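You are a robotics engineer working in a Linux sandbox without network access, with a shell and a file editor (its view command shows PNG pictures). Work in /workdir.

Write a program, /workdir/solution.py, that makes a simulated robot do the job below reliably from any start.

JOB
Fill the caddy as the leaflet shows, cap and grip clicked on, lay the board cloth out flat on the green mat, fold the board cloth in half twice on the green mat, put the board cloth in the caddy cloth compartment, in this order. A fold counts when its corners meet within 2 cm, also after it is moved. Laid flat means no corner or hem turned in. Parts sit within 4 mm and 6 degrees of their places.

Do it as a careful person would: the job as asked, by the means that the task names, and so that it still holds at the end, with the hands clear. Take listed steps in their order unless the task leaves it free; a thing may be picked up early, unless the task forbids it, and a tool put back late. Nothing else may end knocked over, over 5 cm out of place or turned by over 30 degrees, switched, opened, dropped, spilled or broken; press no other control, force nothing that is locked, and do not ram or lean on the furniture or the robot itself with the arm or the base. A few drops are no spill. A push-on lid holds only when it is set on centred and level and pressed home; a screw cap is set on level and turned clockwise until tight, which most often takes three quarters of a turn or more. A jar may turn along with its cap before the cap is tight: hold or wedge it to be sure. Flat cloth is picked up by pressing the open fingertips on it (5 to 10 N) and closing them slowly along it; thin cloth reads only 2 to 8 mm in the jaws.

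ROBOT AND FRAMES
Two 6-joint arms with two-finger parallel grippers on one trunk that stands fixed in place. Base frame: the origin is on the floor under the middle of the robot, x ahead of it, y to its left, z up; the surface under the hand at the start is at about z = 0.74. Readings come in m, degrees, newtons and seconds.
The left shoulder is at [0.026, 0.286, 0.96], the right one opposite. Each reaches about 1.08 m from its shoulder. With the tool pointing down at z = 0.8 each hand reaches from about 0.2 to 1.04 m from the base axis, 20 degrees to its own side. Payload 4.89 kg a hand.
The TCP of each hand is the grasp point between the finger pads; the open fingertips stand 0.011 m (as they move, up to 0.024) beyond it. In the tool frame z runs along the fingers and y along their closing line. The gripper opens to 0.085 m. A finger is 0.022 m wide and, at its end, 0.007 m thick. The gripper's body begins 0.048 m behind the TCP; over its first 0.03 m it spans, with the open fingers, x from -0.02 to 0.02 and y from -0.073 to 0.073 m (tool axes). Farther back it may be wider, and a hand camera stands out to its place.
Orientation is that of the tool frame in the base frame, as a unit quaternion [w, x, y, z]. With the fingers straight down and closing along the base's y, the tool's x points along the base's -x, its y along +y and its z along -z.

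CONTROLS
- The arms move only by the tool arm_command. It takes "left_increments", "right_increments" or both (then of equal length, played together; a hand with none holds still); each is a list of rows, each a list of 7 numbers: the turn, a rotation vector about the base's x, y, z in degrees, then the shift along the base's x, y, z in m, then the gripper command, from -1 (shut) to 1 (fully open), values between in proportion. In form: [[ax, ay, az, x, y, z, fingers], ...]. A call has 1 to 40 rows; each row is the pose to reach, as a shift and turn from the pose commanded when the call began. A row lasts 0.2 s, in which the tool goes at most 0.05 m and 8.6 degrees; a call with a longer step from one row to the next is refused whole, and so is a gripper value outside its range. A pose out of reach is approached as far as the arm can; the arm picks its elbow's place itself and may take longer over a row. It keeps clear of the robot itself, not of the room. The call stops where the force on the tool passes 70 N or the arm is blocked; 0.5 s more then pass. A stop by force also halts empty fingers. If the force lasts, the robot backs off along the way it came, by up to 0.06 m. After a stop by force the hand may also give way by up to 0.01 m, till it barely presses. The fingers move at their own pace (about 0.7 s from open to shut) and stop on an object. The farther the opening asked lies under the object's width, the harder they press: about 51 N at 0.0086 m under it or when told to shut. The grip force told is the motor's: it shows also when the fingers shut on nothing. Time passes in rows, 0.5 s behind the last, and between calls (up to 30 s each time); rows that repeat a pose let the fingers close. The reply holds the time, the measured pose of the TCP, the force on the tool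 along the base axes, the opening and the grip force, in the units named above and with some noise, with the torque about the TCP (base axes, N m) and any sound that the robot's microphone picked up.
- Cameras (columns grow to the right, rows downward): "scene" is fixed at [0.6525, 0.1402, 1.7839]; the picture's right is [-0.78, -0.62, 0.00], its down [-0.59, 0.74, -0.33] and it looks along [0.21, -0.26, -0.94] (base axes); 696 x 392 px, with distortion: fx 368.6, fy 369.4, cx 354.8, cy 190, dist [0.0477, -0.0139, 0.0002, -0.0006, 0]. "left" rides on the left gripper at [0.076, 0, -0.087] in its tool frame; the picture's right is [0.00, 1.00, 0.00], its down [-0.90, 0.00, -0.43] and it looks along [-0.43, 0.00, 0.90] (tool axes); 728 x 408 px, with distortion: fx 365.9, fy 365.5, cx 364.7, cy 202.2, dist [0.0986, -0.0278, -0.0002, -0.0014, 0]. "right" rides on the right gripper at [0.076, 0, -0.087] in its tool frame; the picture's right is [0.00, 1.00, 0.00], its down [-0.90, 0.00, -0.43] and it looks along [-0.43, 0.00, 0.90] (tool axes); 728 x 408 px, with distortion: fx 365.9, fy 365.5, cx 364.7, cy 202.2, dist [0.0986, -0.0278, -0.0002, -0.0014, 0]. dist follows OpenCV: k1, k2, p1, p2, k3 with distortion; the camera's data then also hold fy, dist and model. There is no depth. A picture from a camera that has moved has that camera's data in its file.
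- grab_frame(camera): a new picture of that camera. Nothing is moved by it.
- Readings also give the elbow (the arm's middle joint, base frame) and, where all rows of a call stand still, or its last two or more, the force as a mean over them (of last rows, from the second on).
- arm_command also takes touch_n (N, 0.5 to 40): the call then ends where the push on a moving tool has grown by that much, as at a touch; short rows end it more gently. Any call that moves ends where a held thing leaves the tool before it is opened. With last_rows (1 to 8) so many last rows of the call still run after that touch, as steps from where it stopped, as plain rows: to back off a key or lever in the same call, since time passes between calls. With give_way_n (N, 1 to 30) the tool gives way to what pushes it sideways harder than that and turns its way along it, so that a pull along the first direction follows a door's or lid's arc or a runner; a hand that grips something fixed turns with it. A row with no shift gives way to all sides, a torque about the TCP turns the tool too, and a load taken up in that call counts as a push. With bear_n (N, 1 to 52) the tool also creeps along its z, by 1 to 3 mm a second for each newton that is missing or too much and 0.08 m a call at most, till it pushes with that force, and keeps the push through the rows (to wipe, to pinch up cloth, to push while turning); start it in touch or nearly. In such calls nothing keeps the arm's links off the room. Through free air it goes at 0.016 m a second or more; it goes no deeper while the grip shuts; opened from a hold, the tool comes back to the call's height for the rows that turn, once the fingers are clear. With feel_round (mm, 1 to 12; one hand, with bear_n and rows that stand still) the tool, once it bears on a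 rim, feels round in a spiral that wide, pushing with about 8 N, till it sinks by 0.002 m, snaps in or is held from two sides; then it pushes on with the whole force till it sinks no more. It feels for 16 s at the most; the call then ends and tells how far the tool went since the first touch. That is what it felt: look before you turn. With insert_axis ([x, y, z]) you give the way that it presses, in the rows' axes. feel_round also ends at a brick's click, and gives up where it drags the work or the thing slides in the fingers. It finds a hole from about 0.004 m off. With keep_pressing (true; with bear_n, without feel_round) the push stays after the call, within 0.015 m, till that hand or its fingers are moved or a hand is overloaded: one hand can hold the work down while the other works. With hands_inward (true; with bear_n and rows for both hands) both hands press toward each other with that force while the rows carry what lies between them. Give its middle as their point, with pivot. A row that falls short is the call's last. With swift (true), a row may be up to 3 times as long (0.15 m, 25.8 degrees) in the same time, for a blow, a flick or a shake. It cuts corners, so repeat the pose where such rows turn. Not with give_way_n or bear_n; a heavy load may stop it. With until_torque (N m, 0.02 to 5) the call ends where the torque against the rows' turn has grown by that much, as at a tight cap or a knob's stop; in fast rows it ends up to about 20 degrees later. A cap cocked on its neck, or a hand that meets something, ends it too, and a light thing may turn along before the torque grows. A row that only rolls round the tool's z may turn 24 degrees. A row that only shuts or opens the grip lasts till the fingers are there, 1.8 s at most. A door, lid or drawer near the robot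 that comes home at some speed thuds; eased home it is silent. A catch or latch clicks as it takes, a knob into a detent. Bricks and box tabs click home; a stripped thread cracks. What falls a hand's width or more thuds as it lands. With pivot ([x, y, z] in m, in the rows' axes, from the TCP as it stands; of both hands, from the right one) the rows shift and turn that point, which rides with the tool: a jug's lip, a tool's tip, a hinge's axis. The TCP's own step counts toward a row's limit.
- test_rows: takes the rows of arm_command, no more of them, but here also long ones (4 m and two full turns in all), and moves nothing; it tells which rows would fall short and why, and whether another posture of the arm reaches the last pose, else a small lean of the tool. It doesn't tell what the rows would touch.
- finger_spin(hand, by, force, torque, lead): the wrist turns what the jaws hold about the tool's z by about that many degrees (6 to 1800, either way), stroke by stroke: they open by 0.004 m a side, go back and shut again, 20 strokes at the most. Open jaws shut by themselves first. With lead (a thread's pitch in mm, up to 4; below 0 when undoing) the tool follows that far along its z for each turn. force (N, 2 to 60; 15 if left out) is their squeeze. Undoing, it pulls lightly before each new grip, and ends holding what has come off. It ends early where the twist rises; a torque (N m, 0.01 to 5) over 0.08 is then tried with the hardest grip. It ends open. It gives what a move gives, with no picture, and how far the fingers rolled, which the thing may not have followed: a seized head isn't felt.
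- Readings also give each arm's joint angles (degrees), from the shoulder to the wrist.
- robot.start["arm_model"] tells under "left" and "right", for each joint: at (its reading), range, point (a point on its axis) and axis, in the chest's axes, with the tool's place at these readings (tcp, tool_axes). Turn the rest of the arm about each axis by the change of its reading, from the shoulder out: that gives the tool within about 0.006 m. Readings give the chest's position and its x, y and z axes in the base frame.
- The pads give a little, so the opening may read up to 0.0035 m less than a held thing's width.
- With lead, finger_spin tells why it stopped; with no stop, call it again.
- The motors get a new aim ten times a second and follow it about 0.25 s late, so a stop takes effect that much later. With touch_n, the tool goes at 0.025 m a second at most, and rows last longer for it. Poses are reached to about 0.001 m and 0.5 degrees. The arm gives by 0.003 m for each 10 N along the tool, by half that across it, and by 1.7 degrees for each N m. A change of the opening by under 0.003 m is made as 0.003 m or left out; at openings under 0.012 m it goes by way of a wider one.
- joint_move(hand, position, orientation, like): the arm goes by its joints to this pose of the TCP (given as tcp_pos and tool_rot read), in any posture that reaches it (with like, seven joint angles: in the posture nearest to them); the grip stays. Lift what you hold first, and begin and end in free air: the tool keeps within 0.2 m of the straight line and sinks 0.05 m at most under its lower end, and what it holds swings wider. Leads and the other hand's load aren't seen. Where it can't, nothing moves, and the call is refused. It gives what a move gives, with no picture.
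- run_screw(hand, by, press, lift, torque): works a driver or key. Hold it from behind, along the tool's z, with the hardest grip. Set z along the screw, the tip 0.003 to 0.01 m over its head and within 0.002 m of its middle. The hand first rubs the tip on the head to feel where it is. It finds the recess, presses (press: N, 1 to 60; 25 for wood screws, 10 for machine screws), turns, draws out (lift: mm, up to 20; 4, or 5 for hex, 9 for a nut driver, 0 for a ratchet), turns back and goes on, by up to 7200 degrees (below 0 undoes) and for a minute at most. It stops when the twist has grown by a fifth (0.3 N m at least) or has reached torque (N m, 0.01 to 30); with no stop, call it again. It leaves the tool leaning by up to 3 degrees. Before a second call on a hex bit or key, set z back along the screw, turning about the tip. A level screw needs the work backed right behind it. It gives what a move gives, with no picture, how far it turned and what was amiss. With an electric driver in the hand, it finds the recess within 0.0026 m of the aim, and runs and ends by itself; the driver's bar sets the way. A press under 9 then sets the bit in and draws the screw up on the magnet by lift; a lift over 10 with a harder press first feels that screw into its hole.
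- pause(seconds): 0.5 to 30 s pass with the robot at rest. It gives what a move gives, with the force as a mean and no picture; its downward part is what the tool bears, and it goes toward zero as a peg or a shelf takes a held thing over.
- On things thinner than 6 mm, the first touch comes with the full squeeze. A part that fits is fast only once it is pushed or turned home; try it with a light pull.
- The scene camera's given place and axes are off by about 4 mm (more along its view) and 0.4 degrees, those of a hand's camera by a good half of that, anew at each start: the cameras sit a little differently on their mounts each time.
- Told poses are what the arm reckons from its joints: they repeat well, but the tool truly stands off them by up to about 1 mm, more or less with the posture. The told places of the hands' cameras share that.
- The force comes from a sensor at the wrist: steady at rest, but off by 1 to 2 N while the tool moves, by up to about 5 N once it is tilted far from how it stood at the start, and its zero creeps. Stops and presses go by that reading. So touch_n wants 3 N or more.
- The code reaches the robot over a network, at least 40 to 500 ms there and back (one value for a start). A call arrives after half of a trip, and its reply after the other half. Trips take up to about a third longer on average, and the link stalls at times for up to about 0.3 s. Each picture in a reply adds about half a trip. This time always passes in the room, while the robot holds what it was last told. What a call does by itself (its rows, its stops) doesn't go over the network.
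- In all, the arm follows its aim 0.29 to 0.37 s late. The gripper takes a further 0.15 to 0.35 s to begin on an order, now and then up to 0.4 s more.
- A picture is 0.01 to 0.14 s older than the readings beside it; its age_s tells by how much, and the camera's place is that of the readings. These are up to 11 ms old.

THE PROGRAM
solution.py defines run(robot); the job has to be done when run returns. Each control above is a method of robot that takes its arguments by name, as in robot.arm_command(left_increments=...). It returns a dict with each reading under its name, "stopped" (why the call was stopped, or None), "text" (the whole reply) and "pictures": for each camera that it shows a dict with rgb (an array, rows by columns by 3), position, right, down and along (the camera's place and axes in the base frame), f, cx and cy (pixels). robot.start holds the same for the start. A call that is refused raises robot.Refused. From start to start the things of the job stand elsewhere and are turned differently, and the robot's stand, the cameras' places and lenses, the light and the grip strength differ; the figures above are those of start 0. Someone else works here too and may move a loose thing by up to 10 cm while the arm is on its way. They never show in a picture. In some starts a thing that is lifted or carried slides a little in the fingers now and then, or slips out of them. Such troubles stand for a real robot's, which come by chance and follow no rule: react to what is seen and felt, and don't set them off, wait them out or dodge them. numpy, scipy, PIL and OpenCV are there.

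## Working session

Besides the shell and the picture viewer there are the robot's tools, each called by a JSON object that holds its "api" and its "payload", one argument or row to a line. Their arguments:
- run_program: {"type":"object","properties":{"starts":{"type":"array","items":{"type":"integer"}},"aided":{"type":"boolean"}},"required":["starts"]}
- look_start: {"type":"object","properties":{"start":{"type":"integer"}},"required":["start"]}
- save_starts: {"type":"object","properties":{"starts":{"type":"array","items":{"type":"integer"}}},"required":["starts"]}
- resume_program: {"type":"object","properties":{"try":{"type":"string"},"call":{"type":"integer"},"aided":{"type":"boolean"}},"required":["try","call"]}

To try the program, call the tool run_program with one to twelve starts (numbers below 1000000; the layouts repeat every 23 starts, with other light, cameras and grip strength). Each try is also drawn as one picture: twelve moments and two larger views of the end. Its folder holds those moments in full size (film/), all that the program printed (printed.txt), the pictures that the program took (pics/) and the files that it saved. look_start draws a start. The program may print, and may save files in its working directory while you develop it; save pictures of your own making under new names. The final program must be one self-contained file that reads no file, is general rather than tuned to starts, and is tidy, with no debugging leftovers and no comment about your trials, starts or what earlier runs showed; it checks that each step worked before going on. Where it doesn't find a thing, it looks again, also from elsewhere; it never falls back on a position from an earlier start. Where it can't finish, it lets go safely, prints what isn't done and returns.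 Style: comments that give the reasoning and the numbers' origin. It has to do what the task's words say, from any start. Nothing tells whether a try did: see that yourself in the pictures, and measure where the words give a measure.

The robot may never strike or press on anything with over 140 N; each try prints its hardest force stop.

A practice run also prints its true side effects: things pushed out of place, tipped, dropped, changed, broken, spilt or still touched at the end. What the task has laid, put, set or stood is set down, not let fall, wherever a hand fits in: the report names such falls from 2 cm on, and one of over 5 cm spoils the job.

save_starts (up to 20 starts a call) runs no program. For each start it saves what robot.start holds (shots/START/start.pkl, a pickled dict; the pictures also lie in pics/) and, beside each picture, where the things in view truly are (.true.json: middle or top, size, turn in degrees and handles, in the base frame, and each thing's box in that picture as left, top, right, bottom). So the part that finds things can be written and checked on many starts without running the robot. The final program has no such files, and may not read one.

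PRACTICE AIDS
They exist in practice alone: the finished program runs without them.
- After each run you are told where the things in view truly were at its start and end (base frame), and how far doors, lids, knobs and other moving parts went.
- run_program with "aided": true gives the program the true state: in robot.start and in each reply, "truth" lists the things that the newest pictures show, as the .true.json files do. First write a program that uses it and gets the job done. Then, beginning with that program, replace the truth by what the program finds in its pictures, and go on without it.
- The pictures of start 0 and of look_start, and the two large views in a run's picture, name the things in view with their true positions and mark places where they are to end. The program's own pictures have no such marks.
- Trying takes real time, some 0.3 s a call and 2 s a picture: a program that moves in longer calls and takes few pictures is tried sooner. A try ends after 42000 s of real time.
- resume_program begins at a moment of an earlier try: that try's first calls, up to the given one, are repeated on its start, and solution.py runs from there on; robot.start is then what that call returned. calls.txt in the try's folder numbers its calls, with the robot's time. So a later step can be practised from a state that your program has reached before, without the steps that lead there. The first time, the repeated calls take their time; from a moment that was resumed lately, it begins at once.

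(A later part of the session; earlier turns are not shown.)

```bash
cd /workdir; cat src/f_cloth.py
```

```text
# ---------------------------------------------------------------- spreading, folding, stowing

BITE = 0.04     # the opening with which the cloth is pinched
FINGER = 0.011  # half a finger's width


def tips(xyz, R, gap=0.):
    """The pose that has the middle between the fingertips at this point."""
    return np.array(xyz, float) - tip(gap) * R[:, 2], R


def hovering(xy, R, gap, distance=0.14):
    """From where the fingers come down on a spot: along their own axis, which keeps the two arms apart."""
    return tips(at(xy, MAT_Z) - distance * R[:, 2], R, gap)


class Pair:
    """The hands as one body: for each, its fingertips' place from their middle and its orientation."""

    def __init__(self, hands):
        self.hands = hands

    @classmethod
    def abreast(cls, width, spin, lean):
        return cls({hand: (np.array([0, -SIDE[hand] * width / 2, 0]), tool(SIDE[hand] * spin, lean))
                    for hand in HANDS})

    def poses(self, x, y, z, tilt=0., spin=0.):
        """The hands' poses, with the fingers tilted forward by at least that, and more for reach."""
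        for more in range(0, 40, 2):
            swing = ry(-tilt - more) @ rz(spin)
            poses = {hand: tips([x, y, z] + swing @ place, swing @ R) for hand, (place, R) in self.hands.items()}
            if all(posture(hand, *pose)[0] < MAX_STRETCH for hand, pose in poses.items()):
                break
        if more: dbg('   more tilt', x, y, z, tilt, more)  #DBG
        return poses

    def ways(self, stops):
        poses = [self.poses(*stop) for stop in stops]
        return {hand: [pose[hand] for pose in poses] for hand in self.hands}


class Spoilt(Exception):
    """A move went wrong, and the cloth has to be looked at anew."""


class Cloth:
    def __init__(self, arms, eyes, kit):
        self.arms, self.eyes, self.kit = arms, eyes, kit
        self.seen = None    # its latest outline
        self.tried = []     # where corners were pinched

    @property
    def y(self):
        return self.eyes.mat.p[1]

    # ---- looking

    def park(self, hand):
        if norm(self.arms.pos(hand) - PARK[hand][0]) > 0.01:
            self.arms.gap[hand] = OPEN
            self.arms.travel(hand, PARK[hand])

    def calibrate(self):
        """Three views of the mat's edges tell how the left camera sits on its mount."""
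        self.park(RIGHT)
        pictures = self.eyes.around(LEFT, self.eyes.mat.p, 0.42, (90, 0, -90))
        self.eyes.mat = fit(self.eyes.mat, pictures, STANDING, reaches=(12, 8, 5, 3, 2.5), calibrate=True)
        dbg('mat', self.eyes.mat.p, self.eyes.mat.yaw, self.eyes.mat.match, self.eyes.mounts[LEFT])  #DBG

    def whereabouts(self):
        for hand in (RIGHT, LEFT):
            self.park(hand)
        plan = Plan([TABLE_EDGE - 0.05, self.y - 0.7], [1.15, self.y + 0.7], 0.004)
        for patch in plan.patches(plan.votes([self.eyes.snap('scene')], 'orange', MAT_Z) > 0.5, 0.004, 0.01):
            return patch.mean(0)
        raise Trouble('the cloth is nowhere to be seen')

    def look(self, target, distance, z=MAT_Z + 0.001):
        """Get the cloth's whole outline, with one hand, which is returned; the other keeps out of the way."""
        for _ in range(5):
            hand, other = (LEFT, RIGHT) if target[1] > self.y - 0.12 else (RIGHT, LEFT)
            self.park(other)
            self.arms.gap[hand] = OPEN
            picture = self.eyes.look(hand, at(target, TABLE), SIDE[hand] * 90, distance)
            plan = Plan(np.subtract(target[:2], 0.3), np.add(target[:2], 0.3), 0.001)
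            mask = plan.votes([picture], 'orange', z) > 0.5
            mask = cv2.morphologyEx(np.uint8(mask), cv2.MORPH_CLOSE, plan.disc(0.002))
            if mask.sum() * plan.cell ** 2 < 0.004:
                target = self.whereabouts()
                continue
            self.seen = Outline(plan, mask)
            self.audit(picture, plan, z)  #DBG
            shown = cv2.erode(picture.sample(plan.where(picture, z), picture.free), plan.disc(0.003), borderValue=0)
            if plan.read(shown, self.seen.xy).all():
                return hand
            target, distance = self.seen.middle, min(distance + 0.06, 0.58)
        raise Trouble('the cloth cannot be seen as a whole')

    def truth(self, tag, camera=None):  #DBG
        if camera and self.arms.robot.start.get('truth'): self.arms.picture(camera)  #DBG
        for t in self.arms.truth or ():  #DBG
            if t['name'] == 'board cloth':  #DBG
                C = np.array(t['own_corners']); self.C = C; d = sorted(norm(a - b) for i, a in enumerate(C) for b in C[:i])  #DBG
                dbg('TRUE', tag, '%.0f' % self.arms.last['time'], C.round(3).tolist(), 'open', t['lies_open'], 'top', t['top_z'], 'pairs', (np.array(d) * 1000).round().astype(int).tolist())  #DBG
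                return d  #DBG

    def audit(self, picture, plan, z):  #DBG
        o = self.seen; self.C = np.zeros((0, 3)); self.truth('look')  #DBG
        dbg('  seen area %.4f' % o.area, 'quad', o.quad.round(3).tolist(), 'sides', (o.sides * 1000).round().astype(int), 'missing', (o.missing * 1000).round().astype(int))  #DBG
        im = np.clip(picture.sample(plan.where(picture, z))[::-1, ::-1, ::-1] * 190, 0, 255).astype(np.uint8).copy()  #DBG
        px = lambda q: (int(len(im[0]) - 1 - (q[1] - plan.low[1]) / plan.cell), int(len(im) - 1 - (q[0] - plan.low[0]) / plan.cell))  #DBG
        for k, q in enumerate(self.C): cv2.circle(im, px(q), 5, (255, 0, 0), -1)  #DBG
        cv2.imwrite('t%03d.png' % _N[0], im)  #DBG

    # ---- the hands' moves

    def fingertips(self, hand):
        return self.arms.pos(hand) + tip(0) * self.arms.rot(hand)[:, 2]

    def orientation(self, hand, places, spins, leans, gap):
        """The orientation nearest to the first spin and lean in which the hand gets to all the places."""
        options = [(abs(spin - spins[0]) + 0.7 * abs(lean - leans[0]), tool(spin, lean))
                   for spin in spins for lean in leans]
        obstacles = self.eyes.obstacles()
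        for _, R in sorted(options, key=lambda option: option[0]):
            p = np.array([pose[0] for xy in places for pose in (tips(at(xy, TABLE), R, gap), hovering(xy, R, gap))])
            Rs = np.tile(R, (len(p), 1, 1))
            if in_reach(hand, p, Rs).all() and clearance(hand, p, Rs, gap, obstacles).min() > 0.006:
                return R
        return None

    def touch(self, spots, gap, over=0.016, distance=0.14):
        """Set the fingertips down on these spots: for each hand a place and an orientation."""
        arms = self.arms
        if any(R is None for _, R in spots.values()):
            raise Spoilt
        arms.gap.update({hand: gap for hand in spots})
        if not arms.go({hand: [hovering(xy, R, gap, distance), tips(at(xy, MAT_Z + over), R, gap)]
                        for hand, (xy, R) in spots.items()}, hold=1):
            raise Spoilt
        for hand, (xy, R) in spots.items():
            arms.move(hand, tips(at(xy, TABLE - 0.005), R, gap), touch_n=4)

    def holding(self, hand):
        """The jaws read 0 when they are empty, 0.002 on a single ridge of cloth and 0.008 on a wad."""
        return 0.001 < self.arms.opening(hand) < 0.012

    def pinch(self, hands):
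        """Close slowly while pressing on the cloth, which rises in a ridge between the fingers."""
        self.arms.grip({hand: 0 for hand in hands}, rows=5, hold=2, bear_n=8, insert_axis=DOWN)
        dbg('  pinched', [(h, self.fingertips(h).round(4).tolist(), self.arms.opening(h)) for h in hands])  #DBG
        if not all(map(self.holding, hands)):
            raise Spoilt

    def carry(self, ways, **options):
        arms = self.arms
        done = arms.go(ways, **options)
        for _ in range(3):      # a wad that gives in the jaws stops the move too
            if 'left the tool' in (arms.last['stopped'] or '') and all(map(self.holding, ways)):
                done = arms.send(arms.rest)
        if not done or not all(map(self.holding, ways)):
            dbg('LOST', [self.arms.opening(h) for h in ways], self.arms.last['stopped'])  #DBG
            raise Spoilt

    def let_go(self, gap, back):
        """Open, draw the fingers out of the cloth that way, and rise."""
        arms = self.arms
        arms.grip({hand: gap for hand in back}, rows=2)
        arms.go({hand: [(arms.pos(hand) + back[hand], None), (arms.pos(hand) + back[hand] + 0.1 * UP, None)]
                 for hand in back}, step=0.025)

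    def along_fingers(self):
        return {hand: -0.04 * self.arms.rot(hand)[:, 2] for hand in HANDS}

    def lay_down(self, trailing):
        """After a slip: set down on the table whatever the hands still hold, and let go."""
        arms = self.arms
        held = [hand for hand in HANDS if self.holding(hand)]
        for hand in HANDS:
            if hand not in held and norm(arms.pos(hand) - PARK[hand][0]) > 0.01:
                self.let_go(0.05, {hand: 0.01 * UP})
                self.park(hand)
        if trailing and len(held) == 1 and self.fingertips(held[0])[2] > 0.79:
            self.trail(held[0])
        elif held:
            down = min(0.765 - min(self.fingertips(hand)[2] for hand in held), 0)
            arms.go({hand: (arms.pos(hand) + down * UP, None) for hand in held}, step=0.02, touch_n=15)
            self.let_go(0.05, {hand: 0.01 * UP for hand in held})

    # ---- spreading

    def corner_grip(self, hand, corner, depth):
        """Leaning back a little, the fingers press with their inner edge, where the corner is wide enough."""
        xy = corner.xy + depth * corner.into
        R = self.orientation(hand, [xy], [bearing(corner.into)], (-4, -10, -16, -22, 6, 14, 22), BITE)
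        return None if R is None or xy[0] < TABLE_EDGE + 0.03 else (xy, R)

    def take_corner(self, corners):
        """Pinch the first of these corners that is in reach and was not just tried. Returns it and the hand."""
        corners = sorted(corners, key=lambda corner: any(norm(corner.xy - xy) < 0.02 for xy in self.tried[-2:]))
        for corner, hand in product([*corners, *self.seen.spots()], HANDS):
            grips = [self.corner_grip(hand, corner, depth) for depth in (0.022, 0.035)]
            if None not in grips:
                break
        else:
            raise Trouble('the cloth is out of reach')
        self.tried.append(corner.xy)
        self.park(RIGHT if hand == LEFT else LEFT)
        for xy, R in grips:
            self.touch({hand: (xy, R)}, BITE, over=0.06)
            try:
                self.pinch([hand])
                self.carry({hand: tips(at(xy, TABLE + 0.04), R)}, step=0.015, hold=1)
                return corner, hand
            except Spoilt:
                self.let_go(BITE, {hand: 0.01 * UP})
        raise Spoilt

    def open_out(self):
        """Draw a corner at one side away from the heap's long axis: its pleats open like a fan."""
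        seen = self.seen
        middle, along = rectangle(seen.xy)
        home = np.array([0.78, self.y])

        def outward(corner):
            return heading(along + 90) * np.sign((corner.xy - middle) @ heading(along + 90))

        def worth(corner):
            return ((corner.xy - middle + 0.3 * (home - middle)) @ outward(corner)
                    - 0.3 * abs((corner.xy - middle) @ heading(along)) - 0.0012 * max(corner.angle - 105, 0))

        corner, hand = self.take_corner(sorted(seen.corners(), key=worth, reverse=True))
        start = corner.xy
        end = np.clip(start + 0.24 * unit(outward(corner) + 9 * (home - start)), home - [0.1, 0.1], home + [0.1, 0.3])
        dbg('OPEN OUT', hand, start, end)  #DBG
        R = self.orientation(hand, [end], bearing(start - end) + np.array([0, 30, -30, 60, -60, 90, -90, 135, -135, 180]),
                             (0, 10, -10, 20, -20, 30), 0)
        if R is None:
            raise Spoilt
        self.carry({hand: [tips(at(end, TABLE + 0.03), R), tips(at(end, MAT_Z + 0.008), R)]}, step=0.025)
        self.let_go(0.05, {hand: 0.02 * UP})
        return (seen.middle + end) / 2

    def trail(self, hand):
        """Let it hang at full length (its diagonal is 0.41), and lay it down in a line.

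        What touches down first hung lowest, so that end of the line is a true corner. The left hand
        lays it aslant, with that end where it reaches best.
        """
        arms = self.arms
        start, end = ([0.88, 0.38], [0.67, 0.02]) if hand == LEFT else ([0.88, self.y], [0.66, self.y + 0.05])
        alone = Pair({hand: (np.zeros(3), tool())})
        p = arms.pos(hand)
        above = at(p + 0.05 * unit(BASE[hand] - p), max(p[2], 0.98))    # the reach is shorter up there
        self.carry({hand: [(above, None), alone.poses(*start, 1.18, 35)[hand]]}, step=0.03, hold=5)
        self.carry(alone.ways([(*start, 1.14, 35), (*end, 0.765, 10)]), step=0.025)
        self.let_go(0.05, {hand: 0.02 * UP})
        return np.add(start, end) / 2

    def shake_out(self):
        """Hang it from an outlying corner; from a true one, that leaves it with nothing but pleats."""
        middle = self.seen.xy.mean(0)
        _, hand = self.take_corner(sorted(self.seen.corners(), key=lambda corner: (
            -norm(corner.xy - middle) - 0.5 * (corner.xy - middle) @ heading(60))))
        dbg('SHAKE OUT', hand)  #DBG
        return self.trail(hand)

    def end_grips(self):
        """Grips on two opposite corners: only those can lie so far apart."""
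        pairs = [(a, b) for a, b in permutations(self.seen.corners(), 2)
                 if norm(a.xy - b.xy) > 0.355 and a.xy[1] - b.xy[1] > 0.15]
        for ends in sorted(pairs, key=lambda ends: -norm(ends[0].xy - ends[1].xy)):
            grips = {hand: self.corner_grip(hand, corner, 0.028) for hand, corner in zip(HANDS, ends)}
            if None not in grips.values():
                return grips

    def hem_grip(self, hand, stretch, inward):
        """A grip near the start of this stretch of border that raises a ridge along it."""
        for k in range(18, 80, 4):
            along = unit(stretch[k + 40] - stretch[k - 8])
            across = inward * np.array([-along[1], along[0]])
            xy = stretch[k] + (0.008 + BITE / 2) * across
            # Both fingers have to be on the cloth with their whole width.
            if all(self.seen.depth(xy + side * (BITE / 2 + 0.002) * across - FINGER * along) > 0.004 for side in (-1, 1)):
                R = self.orientation(hand, [xy], bearing(along) + np.array([0, 12, -12, 24, -24]),
                                     (12, 6, 18, 0, 24, -6, -12, -18), BITE)
                return None if R is None else (xy, R)

    def hem_grips(self):
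        """Grips on both ends of a hem, if one is to be seen that the hands reach."""
        if self.seen.area < 0.031:
            return None     # a heap's border is all folds
        # What hung free in the last lay is now on the far side.
        hems = [hem for hem in self.seen.hems() if hem[0] < 3.5 and hem[1][:, 0].min() > TABLE_EDGE + 0.04]
< truncated lines 296-321 >
...e cloth with both hands, stretch it, and lay it toward the robot.

        Dragged on, it unrolls what is tucked under at its far end. A held hem is let go beyond
        the table's edge, where it falls open.
        """
        arms = self.arms
        self.touch(grips, BITE, over=0.035)
        self.pinch(HANDS)
        width = norm(self.fingertips(LEFT) - self.fingertips(RIGHT))
        self.carry({hand: (arms.pos(hand) + 0.06 * UP, None) for hand in HANDS}, step=0.015, hold=1)
        self.carry(Pair.abreast(width - 0.015, 90, 15).poses(0.8, max(self.y, 0.06), 1.07, 15), step=0.03, hold=3)
        width = self.stretch()
        pair, y = Pair.abreast(width, 90, 15), max(self.y, width / 2 - 0.11)    # the right hand keeps off the caddy
        self.truth('hanging', 'scene')  #DBG
        self.carry(pair.ways([(0.98, y, 1.05, 45)]), step=0.03, hold=3, ease=True)
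        self.carry(pair.ways([(0.93, y, 0.98, 45), (0.82, y, 0.86, 45), (0.67, y, 0.775, 40)]), step=0.025, hold=1)
        # Only a sheet that lies open has weight enough on the table to stay there.
        plan = Plan([0.7, y - 0.25], [1.05, y + 0.25], 0.003)
        area = plan.votes([self.eyes.snap('scene')], 'orange', MAT_Z).sum() * plan.cell ** 2
        dbg('  lying %.4f' % area)  #DBG
        if area > 0.055:
            self.carry(pair.ways([(TABLE_EDGE - 0.04, y, 0.75, 45)]), step=0.025, hold=1)
        self.let_go(0.03, self.along_fingers())

    def draw_onto_mat(self):
        """Press lightly on its far corners, and draw it along until the near hem is on the mat.

        Leaning fingers press with their rear edge, which takes the cloth along; flat tips slide on it.
        """
        arms, seen, spots, shifts = self.arms, self.seen, {}, {}
        for hand, corner in ((LEFT, FAR_LEFT), (RIGHT, FAR_RIGHT)):
            start, end = seen.inside(corner, 0.022), np.array([0.942, self.y - SIDE[hand] * (seen.sides[2] / 2 - 0.021)])
            R = self.orientation(hand, [start, end + [FINGER, 0]], SIDE[hand] * np.array([15, 0]), range(30, 46, 3), 0)
            spots[hand], shifts[hand] = (start + [FINGER, 0], R), at(end - start, 0)
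        self.touch(spots, 0)
        arms.go({hand: (arms.pos(hand) + shifts[hand], None) for hand in HANDS},
                step=0.008, hold=2, bear_n=4, insert_axis=DOWN)
        arms.go({hand: (arms.pos(hand) + [-0.05, 0, 0.15], None) for hand in HANDS})

    def on_mat(self):
        return self.eyes.on_mat(np.c_[self.seen.quad, np.full(4, MAT_Z)], 0).all()

    def spread(self):
        self.look(self.whereabouts(), 0.42)
        fresh = True    # the pleats of a heap that was not yet hung up open most easily like a fan
        for _ in range(40):
            seen, target = self.seen, np.array([0.78, self.y])
            if self.arms.last['time'] > CAP: raise Trouble('time cap')  #DBG
            whole, sharp = abs(seen.sides - CLOTH) < 0.009, seen.missing < 0.007
            if whole.all() and sharp.all() and self.on_mat():
                return
            try:
                if whole[2] and sharp[2:].all() and seen.quad[2:, 0].max() < 0.87 and seen.area > 0.055:
                    dbg('DRAW')  #DBG
                    self.draw_onto_mat()
                elif grips := self.hem_grips() or self.end_grips():
                    dbg('HANG', norm(grips[LEFT][0] - grips[RIGHT][0]))  #DBG
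                    self.hang_and_lay(grips)
                elif fresh and seen.middle[1] > self.y:
                    fresh, target = False, seen.middle
                    target = self.open_out()
                else:
                    target = seen.middle
                    target = self.shake_out()
            except Spoilt:
                dbg('spoilt')  #DBG
                self.settle()
            self.look(target, 0.52)
        raise Trouble('the cloth does not lie flat')

    def settle(self):
        try:
            self.lay_down(trailing=True)
        except Spoilt:      # the other hand lost it too
            self.lay_down(trailing=False)

    # ---- folding

    def fold_once(self):
        """Lift it by both ends of its middle line, so that it hangs double, and lay it down."""
        quad, y = self.seen.quad, self.y
        ends = {LEFT: quad[[NEAR_LEFT, FAR_LEFT]].mean(0), RIGHT: quad[[NEAR_RIGHT, FAR_RIGHT]].mean(0)}
        across = unit(ends[LEFT] - ends[RIGHT])
        self.short = short = pick('short', 0.004, 0.011, 0.011)
        spots = {hand: ends[hand] + SIDE[hand] * 0.02 * across + [short / 2, 0] for hand in HANDS}
        lean = next(lean for lean in range(10, 40, 2) if in_reach(RIGHT, *tips(at(spots[RIGHT], 0.9), tool(90, lean))))
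        self.touch({hand: (spots[hand], tool(bearing(SIDE[hand] * across), lean)) for hand in HANDS}, BITE)
        self.pinch(HANDS)
        pair = Pair.abreast(norm(self.fingertips(LEFT) - self.fingertips(RIGHT)), 90, lean)
        self.carry(pair.ways([(quad[:, 0].mean() + 0.02, y, 0.85), (0.87, y, 0.9)]), step=0.02, hold=2)
        self.carry(pair.ways([(0.87, y, 0.885, 10), (0.8, y, 0.825, 20), (0.73, y, 0.77, 40), (0.7, y, 0.753, 45)]),
                   step=0.02, hold=1)
        self.let_go(0.025, self.along_fingers())
        self.look([0.77, y], 0.42)
        dbg('FOLD1', np.round(self.truth('fold1') or [], 3)[:2], loud=True)  #DBG
        if (abs(self.seen.sides - [CLOTH, (CLOTH + short) / 2] * 2) > [0.012, 0.007] * 2).any() or not self.on_mat():
            raise Spoilt

    def pinch_lower_hem(self, hem, out):
        """Fingers that press on two layers pinch only the upper one. Where that is in the way, it is pushed back."""
        arms, R = self.arms, tool(bearing(-out), -3)
        arms.gap[LEFT] = BITE
        arms.travel(LEFT, hovering(hem, R, BITE))
        for aim in (0.017, 0.02, 0.024, 0.028, None):   # it springs back by about half
            arms.move(LEFT, (arms.pos(LEFT) + 0.012 * UP, None), tips(at(hem + 0.003 * out, MAT_Z + 0.013), R, BITE), hold=2)
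            hem, strip = bared_strip(self.eyes.snap(LEFT), hem, out)
            dbg('  strip', hem, strip)  #DBG
            if strip > 0.0078:
                xy = hem + (FINGER - min(strip - 0.002, 0.009)) * out
                arms.move(LEFT, tips(at(xy, MAT_Z + 0.01), R, BITE))
                arms.move(LEFT, tips(at(xy, TABLE - 0.005), R, BITE), touch_n=4)
                try:
                    return self.pinch([LEFT])
                except Spoilt:
                    arms.shift(LEFT, 0.012 * UP)
            if aim is None:
                raise Spoilt
            self.touch({LEFT: (hem - (strip + 0.014 - FINGER) * out, R)}, BITE, distance=0.025)
            arms.shift(LEFT, at(min(0.8 * strip - aim, -0.004) * out, 0), step=0.003, hold=1, bear_n=5, insert_axis=DOWN)

    def fold_again(self):
        """Lift it by both ends of its short middle line, turn it, and lay it down."""
        arms, quad = self.arms, self.seen.quad
        middle = quad.mean(0)
        out = unit(quad[2:].mean(0) - quad[:2].mean(0))
        crease, R = self.seen.crossing(middle, -out), tool(bearing(out), 25)
        self.pinch_lower_hem(self.seen.crossing(middle, out), out)
        arms.gap[RIGHT] = 0.036
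        # The right hand comes in low, because its wrist would meet the left one on the way down.
        arms.travel(RIGHT, hovering(crease - 0.05 * out - [0, 0.1], R, 0.036), hovering(crease - 0.02 * out, R, 0.036, 0.05))
        self.touch({RIGHT: (crease + 0.021 * out, R)}, 0.036, over=0.02, distance=0.035)
        self.pinch([RIGHT])
        self.truth('pinched', LEFT)  #DBG
        ends = {hand: self.fingertips(hand) for hand in HANDS}
        middle, back = (ends[LEFT] + ends[RIGHT]) / 2, rz(-bearing(out))
        pair = Pair({hand: (back @ (ends[hand] - middle), back @ arms.rot(hand)) for hand in HANDS})
        # As far right as the mat and the caddy allow, since the right arm has the longer way.
        y = np.clip(self.eyes.things['caddy'].p[1] + 0.33, self.y - 0.07, self.y + 0.07)
        self.carry(pair.ways([(*middle[:2], 0.9, 0, bearing(out))]), step=0.02, hold=2)
        self.carry(pair.ways([(*(middle[:2] + t * ([0.88, y] - middle[:2])), 0.9, 15 * t, 90 * t)
                              for t in np.linspace(0, 1, 7)[1:]]), hold=2)
        self.truth('turned', 'scene')  #DBG
        self.carry(pair.ways([(x, y, z, tilt, 90) for x, z, tilt in [
            (0.9, 0.875, 20), (0.885, 0.865, 20), (0.84, 0.856, 20), (0.79, 0.82, 30), (0.745, 0.777, 40),
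            (0.715, 0.76, 45)]]), step=0.015, hold=1)
        self.truth('laid', 'scene')  #DBG
        self.let_go(0.025, {hand: 0.04 * unit([-1, 0, 1]) for hand in HANDS})
        self.even_up([0.77, y], MAT_Z, 'FOLD2')

    def even_up(self, target, floor, tag):
        """Make sure that the four corners meet; if the top layer has slid, stroke it back."""
        arms, R = self.arms, tool(0, 15)
        hand = self.look(target, 0.3, floor + 0.004)
        dbg(tag, np.round(self.truth(tag) or [], 3)[-1:], '%.0f' % self.arms.last['time'], loud=True)  #DBG
        if self.seen.area > 0.0245 or (abs(self.seen.sides - 0.148) > 0.02).any():
            raise Spoilt
        near = self.seen.quad[FAR_LEFT]
        for strokes_left in (3, 2, 1, 0):
            # From beyond the corner the camera looks into the gaps between the layers.
            pictures = [self.eyes.look(hand, at(near + beyond, TABLE), 135, 0.3) for beyond in (0.03, 0.12)]
            top, lower = stack_corners(pictures, near, floor)
            dbg('VIEW', _N[0] - 1, hand, floor, near); d = self.truth('even')  #DBG
            dbg('EVEN est %.0f' % (1000 * norm(top - lower)), ((top - lower) * 1000).round(), 'true %.0f' % (1000 * d[-1]) if d else '', loud=True)  #DBG
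            # The bottom corner is hidden a little inside the others, so the top one belongs there too.
            shift = (lower - top)[:2] - [0.002, 0.005]
            if norm(top - lower) < 0.017 and (norm(shift) < 0.007 or not strokes_left):
                return
            if not strokes_left or norm(shift) > 0.05:
                raise Spoilt
            spot = top[:2] - [0.012 - FINGER, 0.014]
            arms.travel(hand, hovering(spot, R, OPEN, 0.2))
            self.touch({hand: (spot, R)}, 0, over=0.025)
            arms.shift(hand, at(shift, 0), step=0.004, hold=2, bear_n=4, insert_axis=DOWN)
            arms.travel(hand, (arms.pos(hand) + 0.03 * UP, None), hovering(spot, R, 0, 0.2))
            arms.gap[hand] = OPEN

    # ---- stowing

    def pull_to_edge(self):
        """Pull the folded cloth by its spine until that stands out over the table's edge."""
        arms, quad = self.arms, self.seen.quad
        along = unit(quad[NEAR_LEFT] - quad[NEAR_RIGHT])
        out = np.array([along[1], -along[0]])
        mode, tilt, inside = pick('mode', 'one', 'wide', 'mid'), 3, pick('inside', 0.026, 0.031)
        pair = {'one': Pair({RIGHT: (np.zeros(3), tool(90))}), 'wide': Pair.abreast(0.118, 90, 8), 'mid': Pair.abreast(0.095, 90, 11)}[mode]
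        swing, gap = rz(bearing(out)) @ ry(-tilt), inside + 0.01
        middle = quad[:2].mean(0) + (inside - gap / 2) * out + (0.007 if mode == 'mid' else -0.004) * along
        spots = {hand: (middle + (swing @ place)[:2], swing @ R) for hand, (place, R) in pair.hands.items()}
        if mode == 'one':
            self.park(LEFT)
        else:
            arms.go(Pair.abreast(0.22, 90, 15).poses(*middle, 0.93))
        self.touch(spots, gap, over=0.02)
        shares = np.minimum(np.arange(1, 10) / 7, 1)
        arms.send({hand: [(arms.pos(hand) + at(gap / 2 * share * out, 0), R) for share in shares] for hand, (_, R) in spots.items()},
                  {hand: gap * (1 - shares) for hand in spots}, bear_n=8, insert_axis=DOWN)
        dbg('  scooped', [arms.opening(h) for h in spots]); self.truth('scooped', 'scene')  #DBG
        pair = Pair({hand: (place, ry(-tilt) @ R) for hand, (place, R) in pair.hands.items()})
        x, y, z = np.mean([self.fingertips(hand) for hand in spots], 0)
        self.carry(pair.ways([(x, y, z + 0.004, 0, bearing(out)), (TABLE_EDGE - 0.011, y, z + 0.002)]), step=0.012, hold=1)
        self.truth('pulled', 'scene')  #DBG
        shares, drift = np.minimum(np.arange(1, 8) / 5, 1), pick('drift', -0.015, 0.012)
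        arms.send({hand: [(arms.pos(hand) + [drift * share, 0, -0.004 * (drift > 0)], arms.rot(hand)) for share in shares] for hand in spots},
                  {hand: BITE * shares for hand in spots})
        arms.go({hand: (arms.pos(hand) + 0.12 * UP, None) for hand in spots})
        self.look([0.62, y], 0.3, TABLE + 0.003)
        dbg('EDGE', np.round(self.truth('edge') or [], 3)[-1:], self.seen.quad[:2].round(3).tolist())  #DBG

    def stow(self):
        """Take the overhanging spine by its faces with both hands, and lay the cloth into the compartment."""
        arms, spine = self.arms, self.seen.quad[:2].mean(0) - [0, 0.005]
        self.park(LEFT)
        self.kit.see_caddy()
        self.park(RIGHT)
        x, y = self.eyes.things['caddy'].place(COMPARTMENT)[:2]
        wall = x + 0.099
        pair = Pair.abreast(0.118, 90, 11)
        arms.gap.update({LEFT: 0.05, RIGHT: 0.05})
        arms.go(Pair.abreast(0.22, 90, 11).ways([(0.56, spine[1], 0.95, 40)]))
        at_edge = TABLE_EDGE - 0.005
        arms.go(pair.ways([(0.53, spine[1], 0.8, 65), (0.53, spine[1], 0.745, 65), (at_edge, spine[1], 0.743, 65)]), step=0.025, hold=1)
        arms.grip({LEFT: 0.013, RIGHT: 0.013}, rows=4, hold=1)
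        arms.go(pair.ways([(at_edge + 0.006, spine[1], 0.758, 35)]), step=0.01, hold=1)
        arms.grip({LEFT: 0, RIGHT: 0}, rows=5, hold=2)
        self.truth('faces', 'scene')  #DBG
        dbg('  faces', [arms.opening(h) for h in HANDS], [arms.force(h) for h in HANDS])  #DBG
        self.carry(pair.ways([(0.59, spine[1], 0.78, 35), (0.63, spine[1], 0.85, 30), (0.68, spine[1], 0.92, 20)]), step=0.02, hold=2)
        y -= 0.005
        self.carry(pair.ways([(wall - 0.05, y, 0.92, 25)]), step=0.03, hold=2, ease=True)
        self.truth('over', 'scene')  #DBG
        self.carry(pair.ways([(wall - 0.04, y, 0.887, 28), (wall + 0.002, y, 0.887, 30)]), step=0.012, hold=1)
        self.carry(pair.ways([(wall - back, y, z, tilt) for back, z, tilt in [
            (0.002, 0.868, 30), (0.035, 0.85, 28), (0.08, 0.82, 28), (0.13, 0.778, 30), (0.155, 0.76, 35)]]), step=0.015, hold=1)
        self.let_go(0.018, {hand: np.array([-0.018, 0, 0.034]) for hand in HANDS})
        self.even_up([x, y], TABLE + CADDY_FLOOR, 'STOWED')

    def put_away(self):
        self.calibrate()
        for _ in range(6):
            self.spread()
            dbg('FLAT %.0f' % self.arms.last['time'], loud=True)  #DBG
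            try:
                self.fold_once()
                self.fold_again()
                self.pull_to_edge()
                self.stow()
                return
            except Spoilt:
                dbg('SPOILT', loud=True)  #DBG
                self.settle()
        raise Trouble('the cloth is not folded and stowed')
```

```bash
cd /workdir; sed -n 294,323p src/f_cloth.py; cat src/e_shape.py; cat src/g_run.py src/z_dbg.py src/t_cloth.py
```

```text
        # What hung free in the last lay is now on the far side.
        hems = [hem for hem in self.seen.hems() if hem[0] < 3.5 and hem[1][:, 0].min() > TABLE_EDGE + 0.04]
        for odd, stretch in sorted(hems, key=lambda hem: hem[0] - 6 * hem[1][:, 0].mean()):
            ends = sorted([(stretch, 1), (stretch[::-1], -1)], key=lambda end: -end[0][0, 1])
            grips = {hand: self.hem_grip(hand, *end) for hand, end in zip(HANDS, ends)}
            dbg('hem %.1f' % odd, [e[0][0].round(3).tolist() for e in ends], [g is not None for g in grips.values()])  #DBG
            # One behind the other, the hands would be in each other's way.
            if None not in grips.values() and grips[LEFT][0][1] - grips[RIGHT][0][1] > 0.07:
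                return grips

    def stretch(self):
        """Draw the hands apart until the held edge is taut; returns a width that is just slack."""
        arms = self.arms

        def pull():
            return (arms.force(RIGHT)[1] - arms.force(LEFT)[1]) / 2

        slack = pull()
        for _ in range(30):
            width = self.fingertips(LEFT)[1] - self.fingertips(RIGHT)[1]
            if pull() - slack > 3.5 or width > 0.38:
                break
            self.carry({hand: (arms.pos(hand) - [0, SIDE[hand] * 0.004, 0], None) for hand in HANDS}, hold=2)
        dbg('  stretched', width, pull() - slack, [arms.opening(h) for h in HANDS])  #DBG
        return width - 0.006

    def hang_and_lay(self, grips):
        """Lift the cloth with both hands, stretch it, and lay it toward the robot.

        Dragged on, it unrolls what is tucked under at its far end. A held hem is let go beyond
# ---------------------------------------------------------------- seeing the cloth

CLOTH = 0.293   # its side, measured when it lies flat
NEAR_RIGHT, NEAR_LEFT, FAR_LEFT, FAR_RIGHT = range(4)
Corner = namedtuple('Corner', 'xy angle into index')


class Outline:
    """The cloth's border as seen from above: anticlockwise, with a point to a millimetre."""

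    def __init__(self, plan, mask):
        found = cv2.findContours(np.uint8(mask), cv2.RETR_EXTERNAL, cv2.CHAIN_APPROX_NONE)[0]
        cells = max(found, key=cv2.contourArea)[:, 0]
        self.area = cv2.contourArea(cells) * plan.cell ** 2
        xy = plan.xy[cells[:, 1], cells[:, 0]]
        xy = (np.roll(xy, 1, 0) + xy + np.roll(xy, -1, 0)) / 3
        length = np.cumsum(norm(xy - np.roll(xy, 1, 0)))
        self.xy = np.stack([np.interp(np.arange(0, length[-1], 0.001), length, xy[:, k], period=length[-1])
                            for k in (0, 1)], 1)
        self.middle = (self.xy.min(0) + self.xy.max(0)) / 2
        self.quad = self.four_sides()

    def corners(self):
        """Where the border turns sharply outward."""
        behind, ahead = (unit(np.roll(self.xy, k, 0) - self.xy) for k in (22, -22))
        angle = (bearing(behind.T) - bearing(ahead.T)) % 360
        sharpest = np.min([np.roll(angle, k) for k in range(-15, 16)], 0)
        return [Corner(self.xy[k], angle[k], unit(behind[k] + ahead[k]), k)
                for k in np.flatnonzero((angle < 150) & (angle == sharpest))]

    def depth(self, xy):
        """How far inside the border a point lies."""
        return cv2.pointPolygonTest(np.float32(1000 * self.xy), tuple(1000. * xy), True) / 1000

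    def hems(self):
        """Stretches of the border that may be one whole hem, each with how unlike that it looks."""
        for a, b in permutations(self.corners(), 2):
            stretch = np.roll(self.xy, -a.index, 0)[:(b.index - a.index) % len(self.xy)]
            arc, chord = 0.001 * len(stretch), norm(a.xy - b.xy)
            odd = sum(max(abs(corner.angle - 88) - 10, 0) for corner in (a, b))
            yield abs(arc - CLOTH) / 0.03 + (arc - chord) / 0.02 + odd / 50, stretch

    def four_sides(self):
        """Where straight lines along its four sides meet, whether or not the cloth gets there."""
        middle, along = rectangle(self.xy)
        R = rz(wrap(along, 90))[:2, :2]
        local = (self.xy - middle) @ R
        share = local / abs(local).max(0)
        lines = []
        for axis, way in ((1, -1), (0, -1), (1, 1), (0, 1)):
            side = local[(way * share[:, axis] > 0) & (abs(share[:, 1 - axis]) < 0.8)]
            slope, offset = np.polyfit(side[:, 1 - axis], side[:, axis], 1)
            lines.append(([1, -slope] if axis == 0 else [-slope, 1], offset))
        return middle + np.array([np.linalg.solve([a[0], b[0]], [a[1], b[1]])
                                  for a, b in zip(lines, lines[1:] + lines[:1])]) @ R.T

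    @property
    def sides(self):
        """The lengths of the near, left, far and right side."""
        return norm(np.roll(self.quad, -1, 0) - self.quad)

    @property
    def missing(self):
        """How far the cloth falls short of each of those four corners."""
        return norm(self.quad[:, None] - self.xy).min(1)

    def inside(self, corner, by):
        """The point that lies so far from both sides at that corner."""
        return self.quad[corner] + by * unit(self.quad[[corner - 1, corner - 3]] - self.quad[corner]).sum(0)

    def crossing(self, start, way):
        """Where a line from a point on the cloth leaves it."""
        off = self.xy - start
        ahead = off @ way
        return start + way * ahead[(ahead > 0) & (norm(off - ahead[:, None] * way) < 0.012)].mean()

    def spots(self):
        """Places all over the cloth, the innermost first, for when no corner can be taken."""
        points = grid(*(np.arange(low, high, 0.02) for low, high in zip(self.xy.min(0), self.xy.max(0))))
        return [Corner(xy - 0.028 * heading(way), 180, heading(way), 0)
                for xy in sorted(points, key=self.depth, reverse=True)[:20] for way in (0, 90, -90)]


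def bared_strip(picture, hem, out):
    """Where the lower layer ends, and how far from there the upper one's hem shows as a dark line."""
    inward, aside = np.arange(-0.012, 0.035, 0.0005), np.arange(-0.012, 0.0121, 0.001)
    xy = hem - inward[:, None, None] * out + aside[:, None] * [-out[1], out[0]]
    rgb = picture.sample(picture.project(np.dstack([xy, np.full(xy.shape[:2], MAT_Z + 0.002)])))
    edge = (looks('orange', rgb).mean(1) > 0.5).argmax()
    red = cv2.blur(rgb[..., 0], (5, 1))
    dark = 1 - red / cv2.morphologyEx(red, cv2.MORPH_CLOSE, np.ones((9, 1), np.uint8))
    dark[:edge + 4] = 0
    # The darkest spots of mere grain do not lie in a line.
    darkest = inward[dark.argmax(0)]
    line = np.median(darkest)
    dbg('  line', line, np.mean(abs(darkest - line) < 0.0016), np.median(dark.max(0)))  #DBG
    return hem - inward[edge] * out, line - inward[edge] if np.mean(abs(darkest - line) < 0.0016) > 0.7 else 0.


def corner_likeness(picture, plan, z):
    """For each cell, how clearly a far hem and a left hem meet there, from 0 to 1.

    A hem casts a thin shadow, so that it shows on another layer too.
    """
    uv = plan.where(picture, z)
    rgb, free = picture.sample(uv), cv2.erode(picture.sample(uv, picture.free), plan.disc(0.003))
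    light = np.log(np.maximum(plan.blur(rgb[..., 0] - 0.5 * rgb[..., 2], 0.0006), 0.05))
    sides = []
    for axis in (0, 1):
        drop = np.roll(light, 2, axis) - np.roll(light, -2, axis)
        beside, around = (np.maximum(np.roll(drop, k, axis), np.roll(drop, -k, axis)) for k in (2, 5))
        # Grain makes steps of up to 2 %, and the shading of a wrinkle is as steep all around.
        hem = np.clip((drop - np.maximum(around, 0)) / 0.04, -1, 1) * (drop > 0.8 * beside)
        hem *= free * np.roll(looks('orange', rgb), 3, axis)
        rays = [cv2.line(np.zeros((91, 91)), (45, 45), np.int32(45.5 - 45 * heading(90 * axis + angle)), 1)
                for angle in range(-33, 34, 3)]
        sides.append(np.max([cv2.filter2D(hem, -1, ray / ray.sum()) for ray in rays], 0))
    return np.minimum(*sides)


def stack_corners(pictures, near, floor):
    """The top layer's corner, which is the innermost in view, and the lower corner farthest from it."""
    plan, z = Plan(near - 0.08, near + 0.03, 0.0005), floor + 0.002
    X = grid(*np.add.outer(near, np.arange(-0.05, 0.02, 0.0007)), z + np.arange(0, 0.026, 0.001))
    score = np.mean([plan.read(corner_likeness(picture, plan, z),
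                               (X + (X - picture.eye) * (X[:, 2:] - z) / (picture.eye[2] - X[:, 2:]))[:, :2])
                     for picture in pictures], 0)
    clear = X[score >= min(0.58, score.max())]
    close = norm(X[:, :2] - clear[clear[:, :2].sum(1).argmin(), :2]) < 0.005
    top = X[close & (score >= 0.93 * score[close].max())].mean(0)
    xy = plan.xy[plan.blur(plan.votes(pictures[-1:], 'orange', z), 0.0005) > 0.5]
    outermost = xy[(xy @ heading(np.array([20, 45, 70]))).argmax(0)]
    dbg('  corner', top, score[close].max(), outermost.round(3).tolist())  #DBG
    return top, at(max(outermost, key=lambda corner: norm(corner - top[:2])), z)
# ---------------------------------------------------------------- the job

def run(robot):
    arms = Arms(robot)
    eyes = Eyes(arms)
    kit = Kit(arms, eyes)
    cloth = Cloth(arms, eyes, kit)
    steps = [('filling the caddy', kit, [eyes.survey, kit.fill]),
             ('spreading, folding and stowing the cloth', cloth, [kit.park_caddy, cloth.put_away])]
    for name, worker, actions in steps:
        try:
            for action in actions:
                action()
            dbg('DONE', name, '%.0f' % arms.last['time'], loud=True)  #DBG
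            pickle.dump(dict(things=[(k, t.name, t.p, t.R, [(c.name, c.p, c.R, c.sunk) for c in t.contents]) for k, t in eyes.things.items()], mounts=eyes.mounts, mat=eyes.mat.p, fixed=eyes.fixed), open('eyes.pkl', 'wb'))  #DBG
        except (Trouble, robot.Refused) as trouble:
            print(f'Not done: {name}, because {trouble}.')
            break
    arms.go(PARK)
import pickle, os  #DBG
_LOG = []  #DBG
_N = [0]  #DBG
def dbg(*a, loud=False):  #DBG
    line = ' '.join(('%.4f' % x if isinstance(x, float) else str(x)) for x in a)  #DBG
    open('log.txt', 'a').write(line + '\n')  #DBG
    if loud: print(line)  #DBG
def keep(arms, pic, camera):  #DBG
    _N[0] += 1; name = 'v%03d_%s' % (_N[0], camera)  #DBG
    cv2.imwrite(name + '.png', pic['rgb'][:, :, ::-1])  #DBG
    pickle.dump(dict({k: v for k, v in pic.items() if k != 'rgb'}, truth=arms.truth, camera=camera, state={k: v for k, v in arms.last.items() if k.startswith(('left', 'right', 'time'))}), open(name + '.pkl', 'wb'))  #DBG
    dbg('  pic', name, arms.last['time'])  #DBG
AGAIN, CAP = 650, 1500  #DBG
_RNG = np.random.default_rng(int.from_bytes(os.urandom(4), 'little'))  #DBG
def pick(name, *values):  #DBG
    v = values[_RNG.integers(len(values))]; dbg('PICK', name, v); return v  #DBG
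def run(robot):
    arms = Arms(robot); eyes = Eyes(arms); kit = Kit(arms, eyes)
    try:
        arms.go(PARK, hold=1); eyes.find_mat(eyes.snap('scene'))
        t = [t for t in arms.truth if t['name'] == 'kit caddy'][0]
        eyes.things['caddy'] = Thing('caddy', at(t['centre'], TABLE + 0.001), rz(t['yaw']))
        try: kit.park_caddy()
        except Trouble: pass
        Cloth(arms, eyes, kit).put_away()
        print('DONE')
    except Trouble as e:
        print('TROUBLE', e)
    arms.go(PARK)
```

```bash
cd /workdir; cat src/a_base.py
```

```text
"""Fill the board-care caddy, then spread, fold and stow the board cloth.

Lengths are in metres, angles in degrees, forces in newtons, all in the base frame.
A pose is a pair (position, rotation matrix).
"""
import re
from collections import namedtuple
from itertools import permutations, product

import cv2
import numpy as np
from scipy.optimize import linear_sum_assignment
from scipy.spatial.transform import Rotation
np.set_printoptions(precision=4, suppress=True, linewidth=170)  #DBG

LEFT, RIGHT = HANDS = ('left', 'right')
SIDE = {LEFT: -1, RIGHT: 1}
TABLE = 0.74
UP, DOWN = np.array([0., 0., 1.]), [0, 0, -1]


class Trouble(Exception):
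    """A step that did not work, even after it was tried again."""


# ---------------------------------------------------------------- geometry

def unit(v):
    v = np.asarray(v, float)
    return v / np.maximum(np.linalg.norm(v, axis=-1, keepdims=True), 1e-12)


def norm(v):
    return np.linalg.norm(v, axis=-1)


def turn(vector):
    return Rotation.from_rotvec(vector, degrees=True).as_matrix()


def turn_of(R):
    return Rotation.from_matrix(R).as_rotvec(degrees=True)


def rx(angle):
    return turn(np.multiply.outer(angle, [1., 0., 0.]))


def ry(angle):
    return turn(np.multiply.outer(angle, [0., 1., 0.]))


def rz(angle):
    return turn(np.multiply.outer(angle, UP))


def at(xy, z):
    return np.array([xy[0], xy[1], z], float)


def bearing(v):
    return np.degrees(np.arctan2(v[1], v[0]))


def heading(angle):
    return np.array([np.cos(np.radians(angle)), np.sin(np.radians(angle))])


def wrap(angle, period=360):
    return (angle + period / 2) % period - period / 2


def grid(*axes):
    """Every combination of the given values, one to a row."""
    return np.stack(np.meshgrid(*axes, indexing='ij'), -1).reshape(-1, len(axes)).astype(float)


def tool(spin=0., lean=0., roll=0.):
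    """Fingers down, leaning toward the bearing `spin`, with the camera on the side behind."""
    return rz(spin) @ ry(-np.asarray(lean)) @ rx(roll) @ np.diag([-1., 1., -1.])


# ---------------------------------------------------------------- the arms' shape

# From robot.start["arm_model"]: the first joints stand here, upper arm and forearm span 0.817,
# the wrist is set off by 0.134 and 0.1, and the TCP lies 0.242 beyond it.
BASE = {LEFT: np.array([0.06, 0.42, 0.96]), RIGHT: np.array([0.06, -0.42, 0.96])}
MAX_STRETCH, MAX_ROLL = 0.806, 172
CAMERA, SIGHT = np.array([0.076, 0., -0.087]), unit([-0.43, 0., 0.90])
OPEN = 0.085


def wrist(hand, p, z):
    """The wrist's centre, the normal of the arm's plane and the middle wrist joint's axis."""
    centre = p - 0.242 * z
    d = centre - BASE[hand]
    offset = np.arcsin(np.minimum(0.134 / np.hypot(d[..., 0], d[..., 1]), 1))
    swing = np.arctan2(d[..., 1], d[..., 0]) - SIDE[hand] * offset
    normal = np.stack([-np.sin(swing), np.cos(swing), 0 * swing], -1)
    return centre, normal, unit(np.cross(z, normal))


def posture(hand, p, R):
    """How far the arm is stretched, and how far its last joint is rolled."""
    z, x = R[..., 2], R[..., 0]
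    centre, normal, axis = wrist(hand, p, z)
    stretch = norm(centre - 0.1 * axis - SIDE[hand] * 0.134 * normal - BASE[hand])
    return stretch, np.degrees(np.arctan2((np.cross(axis, x) * z).sum(-1), -(axis * x).sum(-1)))


def in_reach(hand, p, R):
    stretch, roll = posture(hand, p, R)
    return (stretch < MAX_STRETCH) & (abs(roll) < MAX_ROLL)


def rolled(hand, p, z, roll):
    """The orientation that has its fingers along z and the last joint at that roll."""
    x = turn(-z * roll) @ -wrist(hand, p, z)[2]
    return np.stack([x, np.cross(z, x), z], -1)


def tip(gap):
    """How far the fingertips stand beyond the TCP: they swing on 57 mm links, 11 to 24.5 mm."""
    return -0.0323 + np.sqrt(0.057 ** 2 - (gap / 2 - 0.005) ** 2)


def clearance(hand, p, R, gap, balls):
    """For each pose, the least room between the hand or forearm and the balls (x, y, z, radius)."""
    if not len(balls):
        return np.ones(len(p))
    X = balls[:, :3].astype(np.float32)
    q = ((X - p[:, None]) @ R).astype(np.float32)
    q[..., 1] = abs(q[..., 1])

    def box(low, high):
        return norm(np.maximum(np.maximum(np.float32(low) - q, q - np.float32(high)), 0))

    def link(a, b):
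        d, e = X - a[:, None], (b - a)[:, None]
        share = np.clip((d * e).sum(-1) / (e * e).sum(-1), 0, 1)
        return norm(d - share[..., None] * e) - 0.045

    centre, normal, axis = wrist(hand, p, R[..., 2])
    bend = centre - 0.1 * axis
    forearm = bend - SIDE[hand] * 0.134 * normal
    barrel = np.hypot(np.maximum(norm(q[..., :2]) - 0.039, 0),
                      np.maximum(abs(q[..., 2] + 0.18) - 0.105, 0))
    room = np.min([box([-0.011, gap / 2, -0.03], [0.011, gap / 2 + 0.012, tip(gap)]),  # fingers
                   box([-0.02, 0, -0.08], [0.02, gap / 2 + 0.03, -0.03]),              # knuckles
                   box([0.03, 0, -0.125], [0.10, 0.022, -0.07]),                       # camera
                   box([-0.056, 0, -0.128], [0, 0.018, -0.084]),                       # plug box
                   barrel, link(centre + 0.02 * axis, bend), link(bend, forearm),
                   link(forearm, forearm + 0.2 * unit(BASE[hand] - forearm))], 0)
    return (room - balls[:, 3]).min(1)


def lowest(p, R, gap):
    """The height of the hand's lowest point."""
    corners = np.vstack([grid([-0.011, 0.011], [-gap / 2 - 0.007, gap / 2 + 0.007], [tip(gap)]),
                         grid([-0.02, 0.02], [-gap / 2 - 0.03, gap / 2 + 0.03], [-0.03]),
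                         grid([-0.056, 0.10], [-0.022, 0.022], [-0.075]),
                         grid([-0.04, 0.04], [-0.04, 0.04], [-0.08, -0.28])])
    return p[..., 2] + (R[..., 2, :] @ corners.T).min(-1)


# ---------------------------------------------------------------- moving

class Arms:
    """Moves to poses in the base frame, on top of the robot's rows of increments."""

    def __init__(self, robot):
        self.robot, self.last = robot, robot.start
        self.gap = {hand: OPEN for hand in HANDS}   # the openings asked for
        self.heard = ''
        self.rest = {}      # the rows that a stop has left over

    def pos(self, hand):
        return np.array(self.last[hand + '_tcp_pos'])

    def rot(self, hand):
        return Rotation.from_quat(np.roll(self.last[hand + '_tool_rot'], -1)).as_matrix()

    def pose(self, hand):
        return self.pos(hand), self.rot(hand)

    def opening(self, hand):
        return self.last[hand + '_finger_gap']

    def force(self, hand):
        return np.array(self.last.get(hand + '_mean force', self.last[hand + '_force']))

    def torque(self, hand):
        return np.array(self.last[hand + '_wrist_torque'])

    def send(self, paths, gaps=None, **options):
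        """Play one pose to a row for each hand. True if every row was reached."""
        gaps, done = gaps or {}, 0
        count = len(next(iter(paths.values())))
        finished = True
        while done < count and finished:
            rows = {}
            for hand, path in paths.items():
                p0, R0 = self.pose(hand)
                rows[hand] = []
                for k in range(done, min(done + 40, count)):
                    swing = turn_of(path[k][1] @ R0.T)
                    if norm(swing) > 165:   # a rotation vector would jump at half a turn
                        break
                    gap = gaps[hand][k] if hand in gaps else self.gap[hand]
                    rows[hand].append([*map(float, swing), *map(float, path[k][0] - p0),
                                       float(np.clip(2 * gap / OPEN - 1, -1, 1))])
            size = min(map(len, rows.values()))
            self.last = self.robot.arm_command(
                **{hand + '_increments': rows[hand][:size] for hand in rows}, **options)
            stop = re.search(r'row (\d+)', self.last['stopped'] or '')
            done += int(stop[1]) - 1 if stop else size
            self.heard += ''.join(line for line in self.last['text'].splitlines() if 'heard' in line)
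            finished = not self.last['stopped'] and 'out of reach' not in self.last['text']
            self.tell(options)  #DBG
        self.gap.update({hand: gaps[hand][-1] for hand in gaps})
        self.rest = {hand: path[done:] for hand, path in paths.items()}
        return finished

    def tell(self, options):  #DBG
        for l in self.last['text'].split('\n'):  #DBG
            if 'force on the tool changed' in l or ('touch_n' in options and 'touch' in l and 'sound' not in l): continue  #DBG
            if any(w in l for w in ('reach', 'sound', 'heard', 'stopped', 'click', 'went', 'left the', 'meet')): dbg('   !', self.last['time'], l[:230])  #DBG

    def go(self, ways, step=0.045, hold=0, ease=False, **options):
        """Move each hand through its poses in straight lines, `step` to a row.

        The last joint's roll is blended, so that it never winds past its end. `hold` rows of
        standing still follow. An orientation of None keeps the one before.
        """
        ways = {hand: [way] if isinstance(way, tuple) else way for hand, way in ways.items()}
        paths = {hand: [] for hand in ways}
        now = {hand: self.pose(hand) for hand in ways}
        for leg in zip(*ways.values()):
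            goal = {hand: (np.array(p, float), now[hand][1] if R is None else R)
                    for hand, (p, R) in zip(ways, leg)}
            rolls = {hand: (posture(hand, *now[hand])[1], posture(hand, *goal[hand])[1])
                     for hand in ways}
            count = 1
            for hand in ways:
                length = norm(goal[hand][0] - now[hand][0])
                swing = np.degrees(np.arccos(min(1, now[hand][1][:, 2] @ goal[hand][1][:, 2])))
                # A row may turn by 8.6 degrees; the arm's own swing adds to the roll.
                count = max(count, length / step,
                            (abs(rolls[hand][1] - rolls[hand][0]) + swing) / 7.5 + 15 * length)
            count = int(np.ceil(count * (1.5 if ease else 1)))
            for hand in ways:
                (p0, R0), (p1, R1), (roll0, roll1) = now[hand], goal[hand], rolls[hand]
                for t in np.arange(1, count + 1) / count:
                    t = t * t * (3 - 2 * t) if ease else t
                    p, z = p0 + t * (p1 - p0), unit(R0[:, 2] + t * (R1[:, 2] - R0[:, 2]))
                    paths[hand].append((p, rolled(hand, p, z, roll0 + t * (roll1 - roll0))))
            now = goal
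        return self.send({hand: path + path[-1:] * hold for hand, path in paths.items()}, **options)

    def move(self, hand, *poses, **options):
        return self.go({hand: list(poses)}, **options)

    def travel(self, hand, *poses):
        """Move through free air, and come to rest."""
        if not self.move(hand, *poses, hold=1) and self.last['stopped']:
            raise Trouble(f'the {hand} hand was stopped on its way')

    def shift(self, hand, by, **options):
        return self.move(hand, (self.pos(hand) + by, None), **options)

    def grip(self, gaps, rows=1, hold=0, **options):
        """Bring the jaws to these openings, evenly over so many rows."""
        steps = {hand: [*np.linspace(self.gap[hand], gap, rows + 1)[1:], *[gap] * hold]
                 for hand, gap in gaps.items()}
        return self.send({hand: [self.pose(hand)] * (rows + hold) for hand in gaps}, steps, **options)

    def picture(self, camera):
        reply = self.robot.grab_frame(camera=camera)
        self.truth = reply.get('truth')  #DBG
        keep(self, reply['pictures'][camera], camera)  #DBG
        return reply['pictures'][camera]
```

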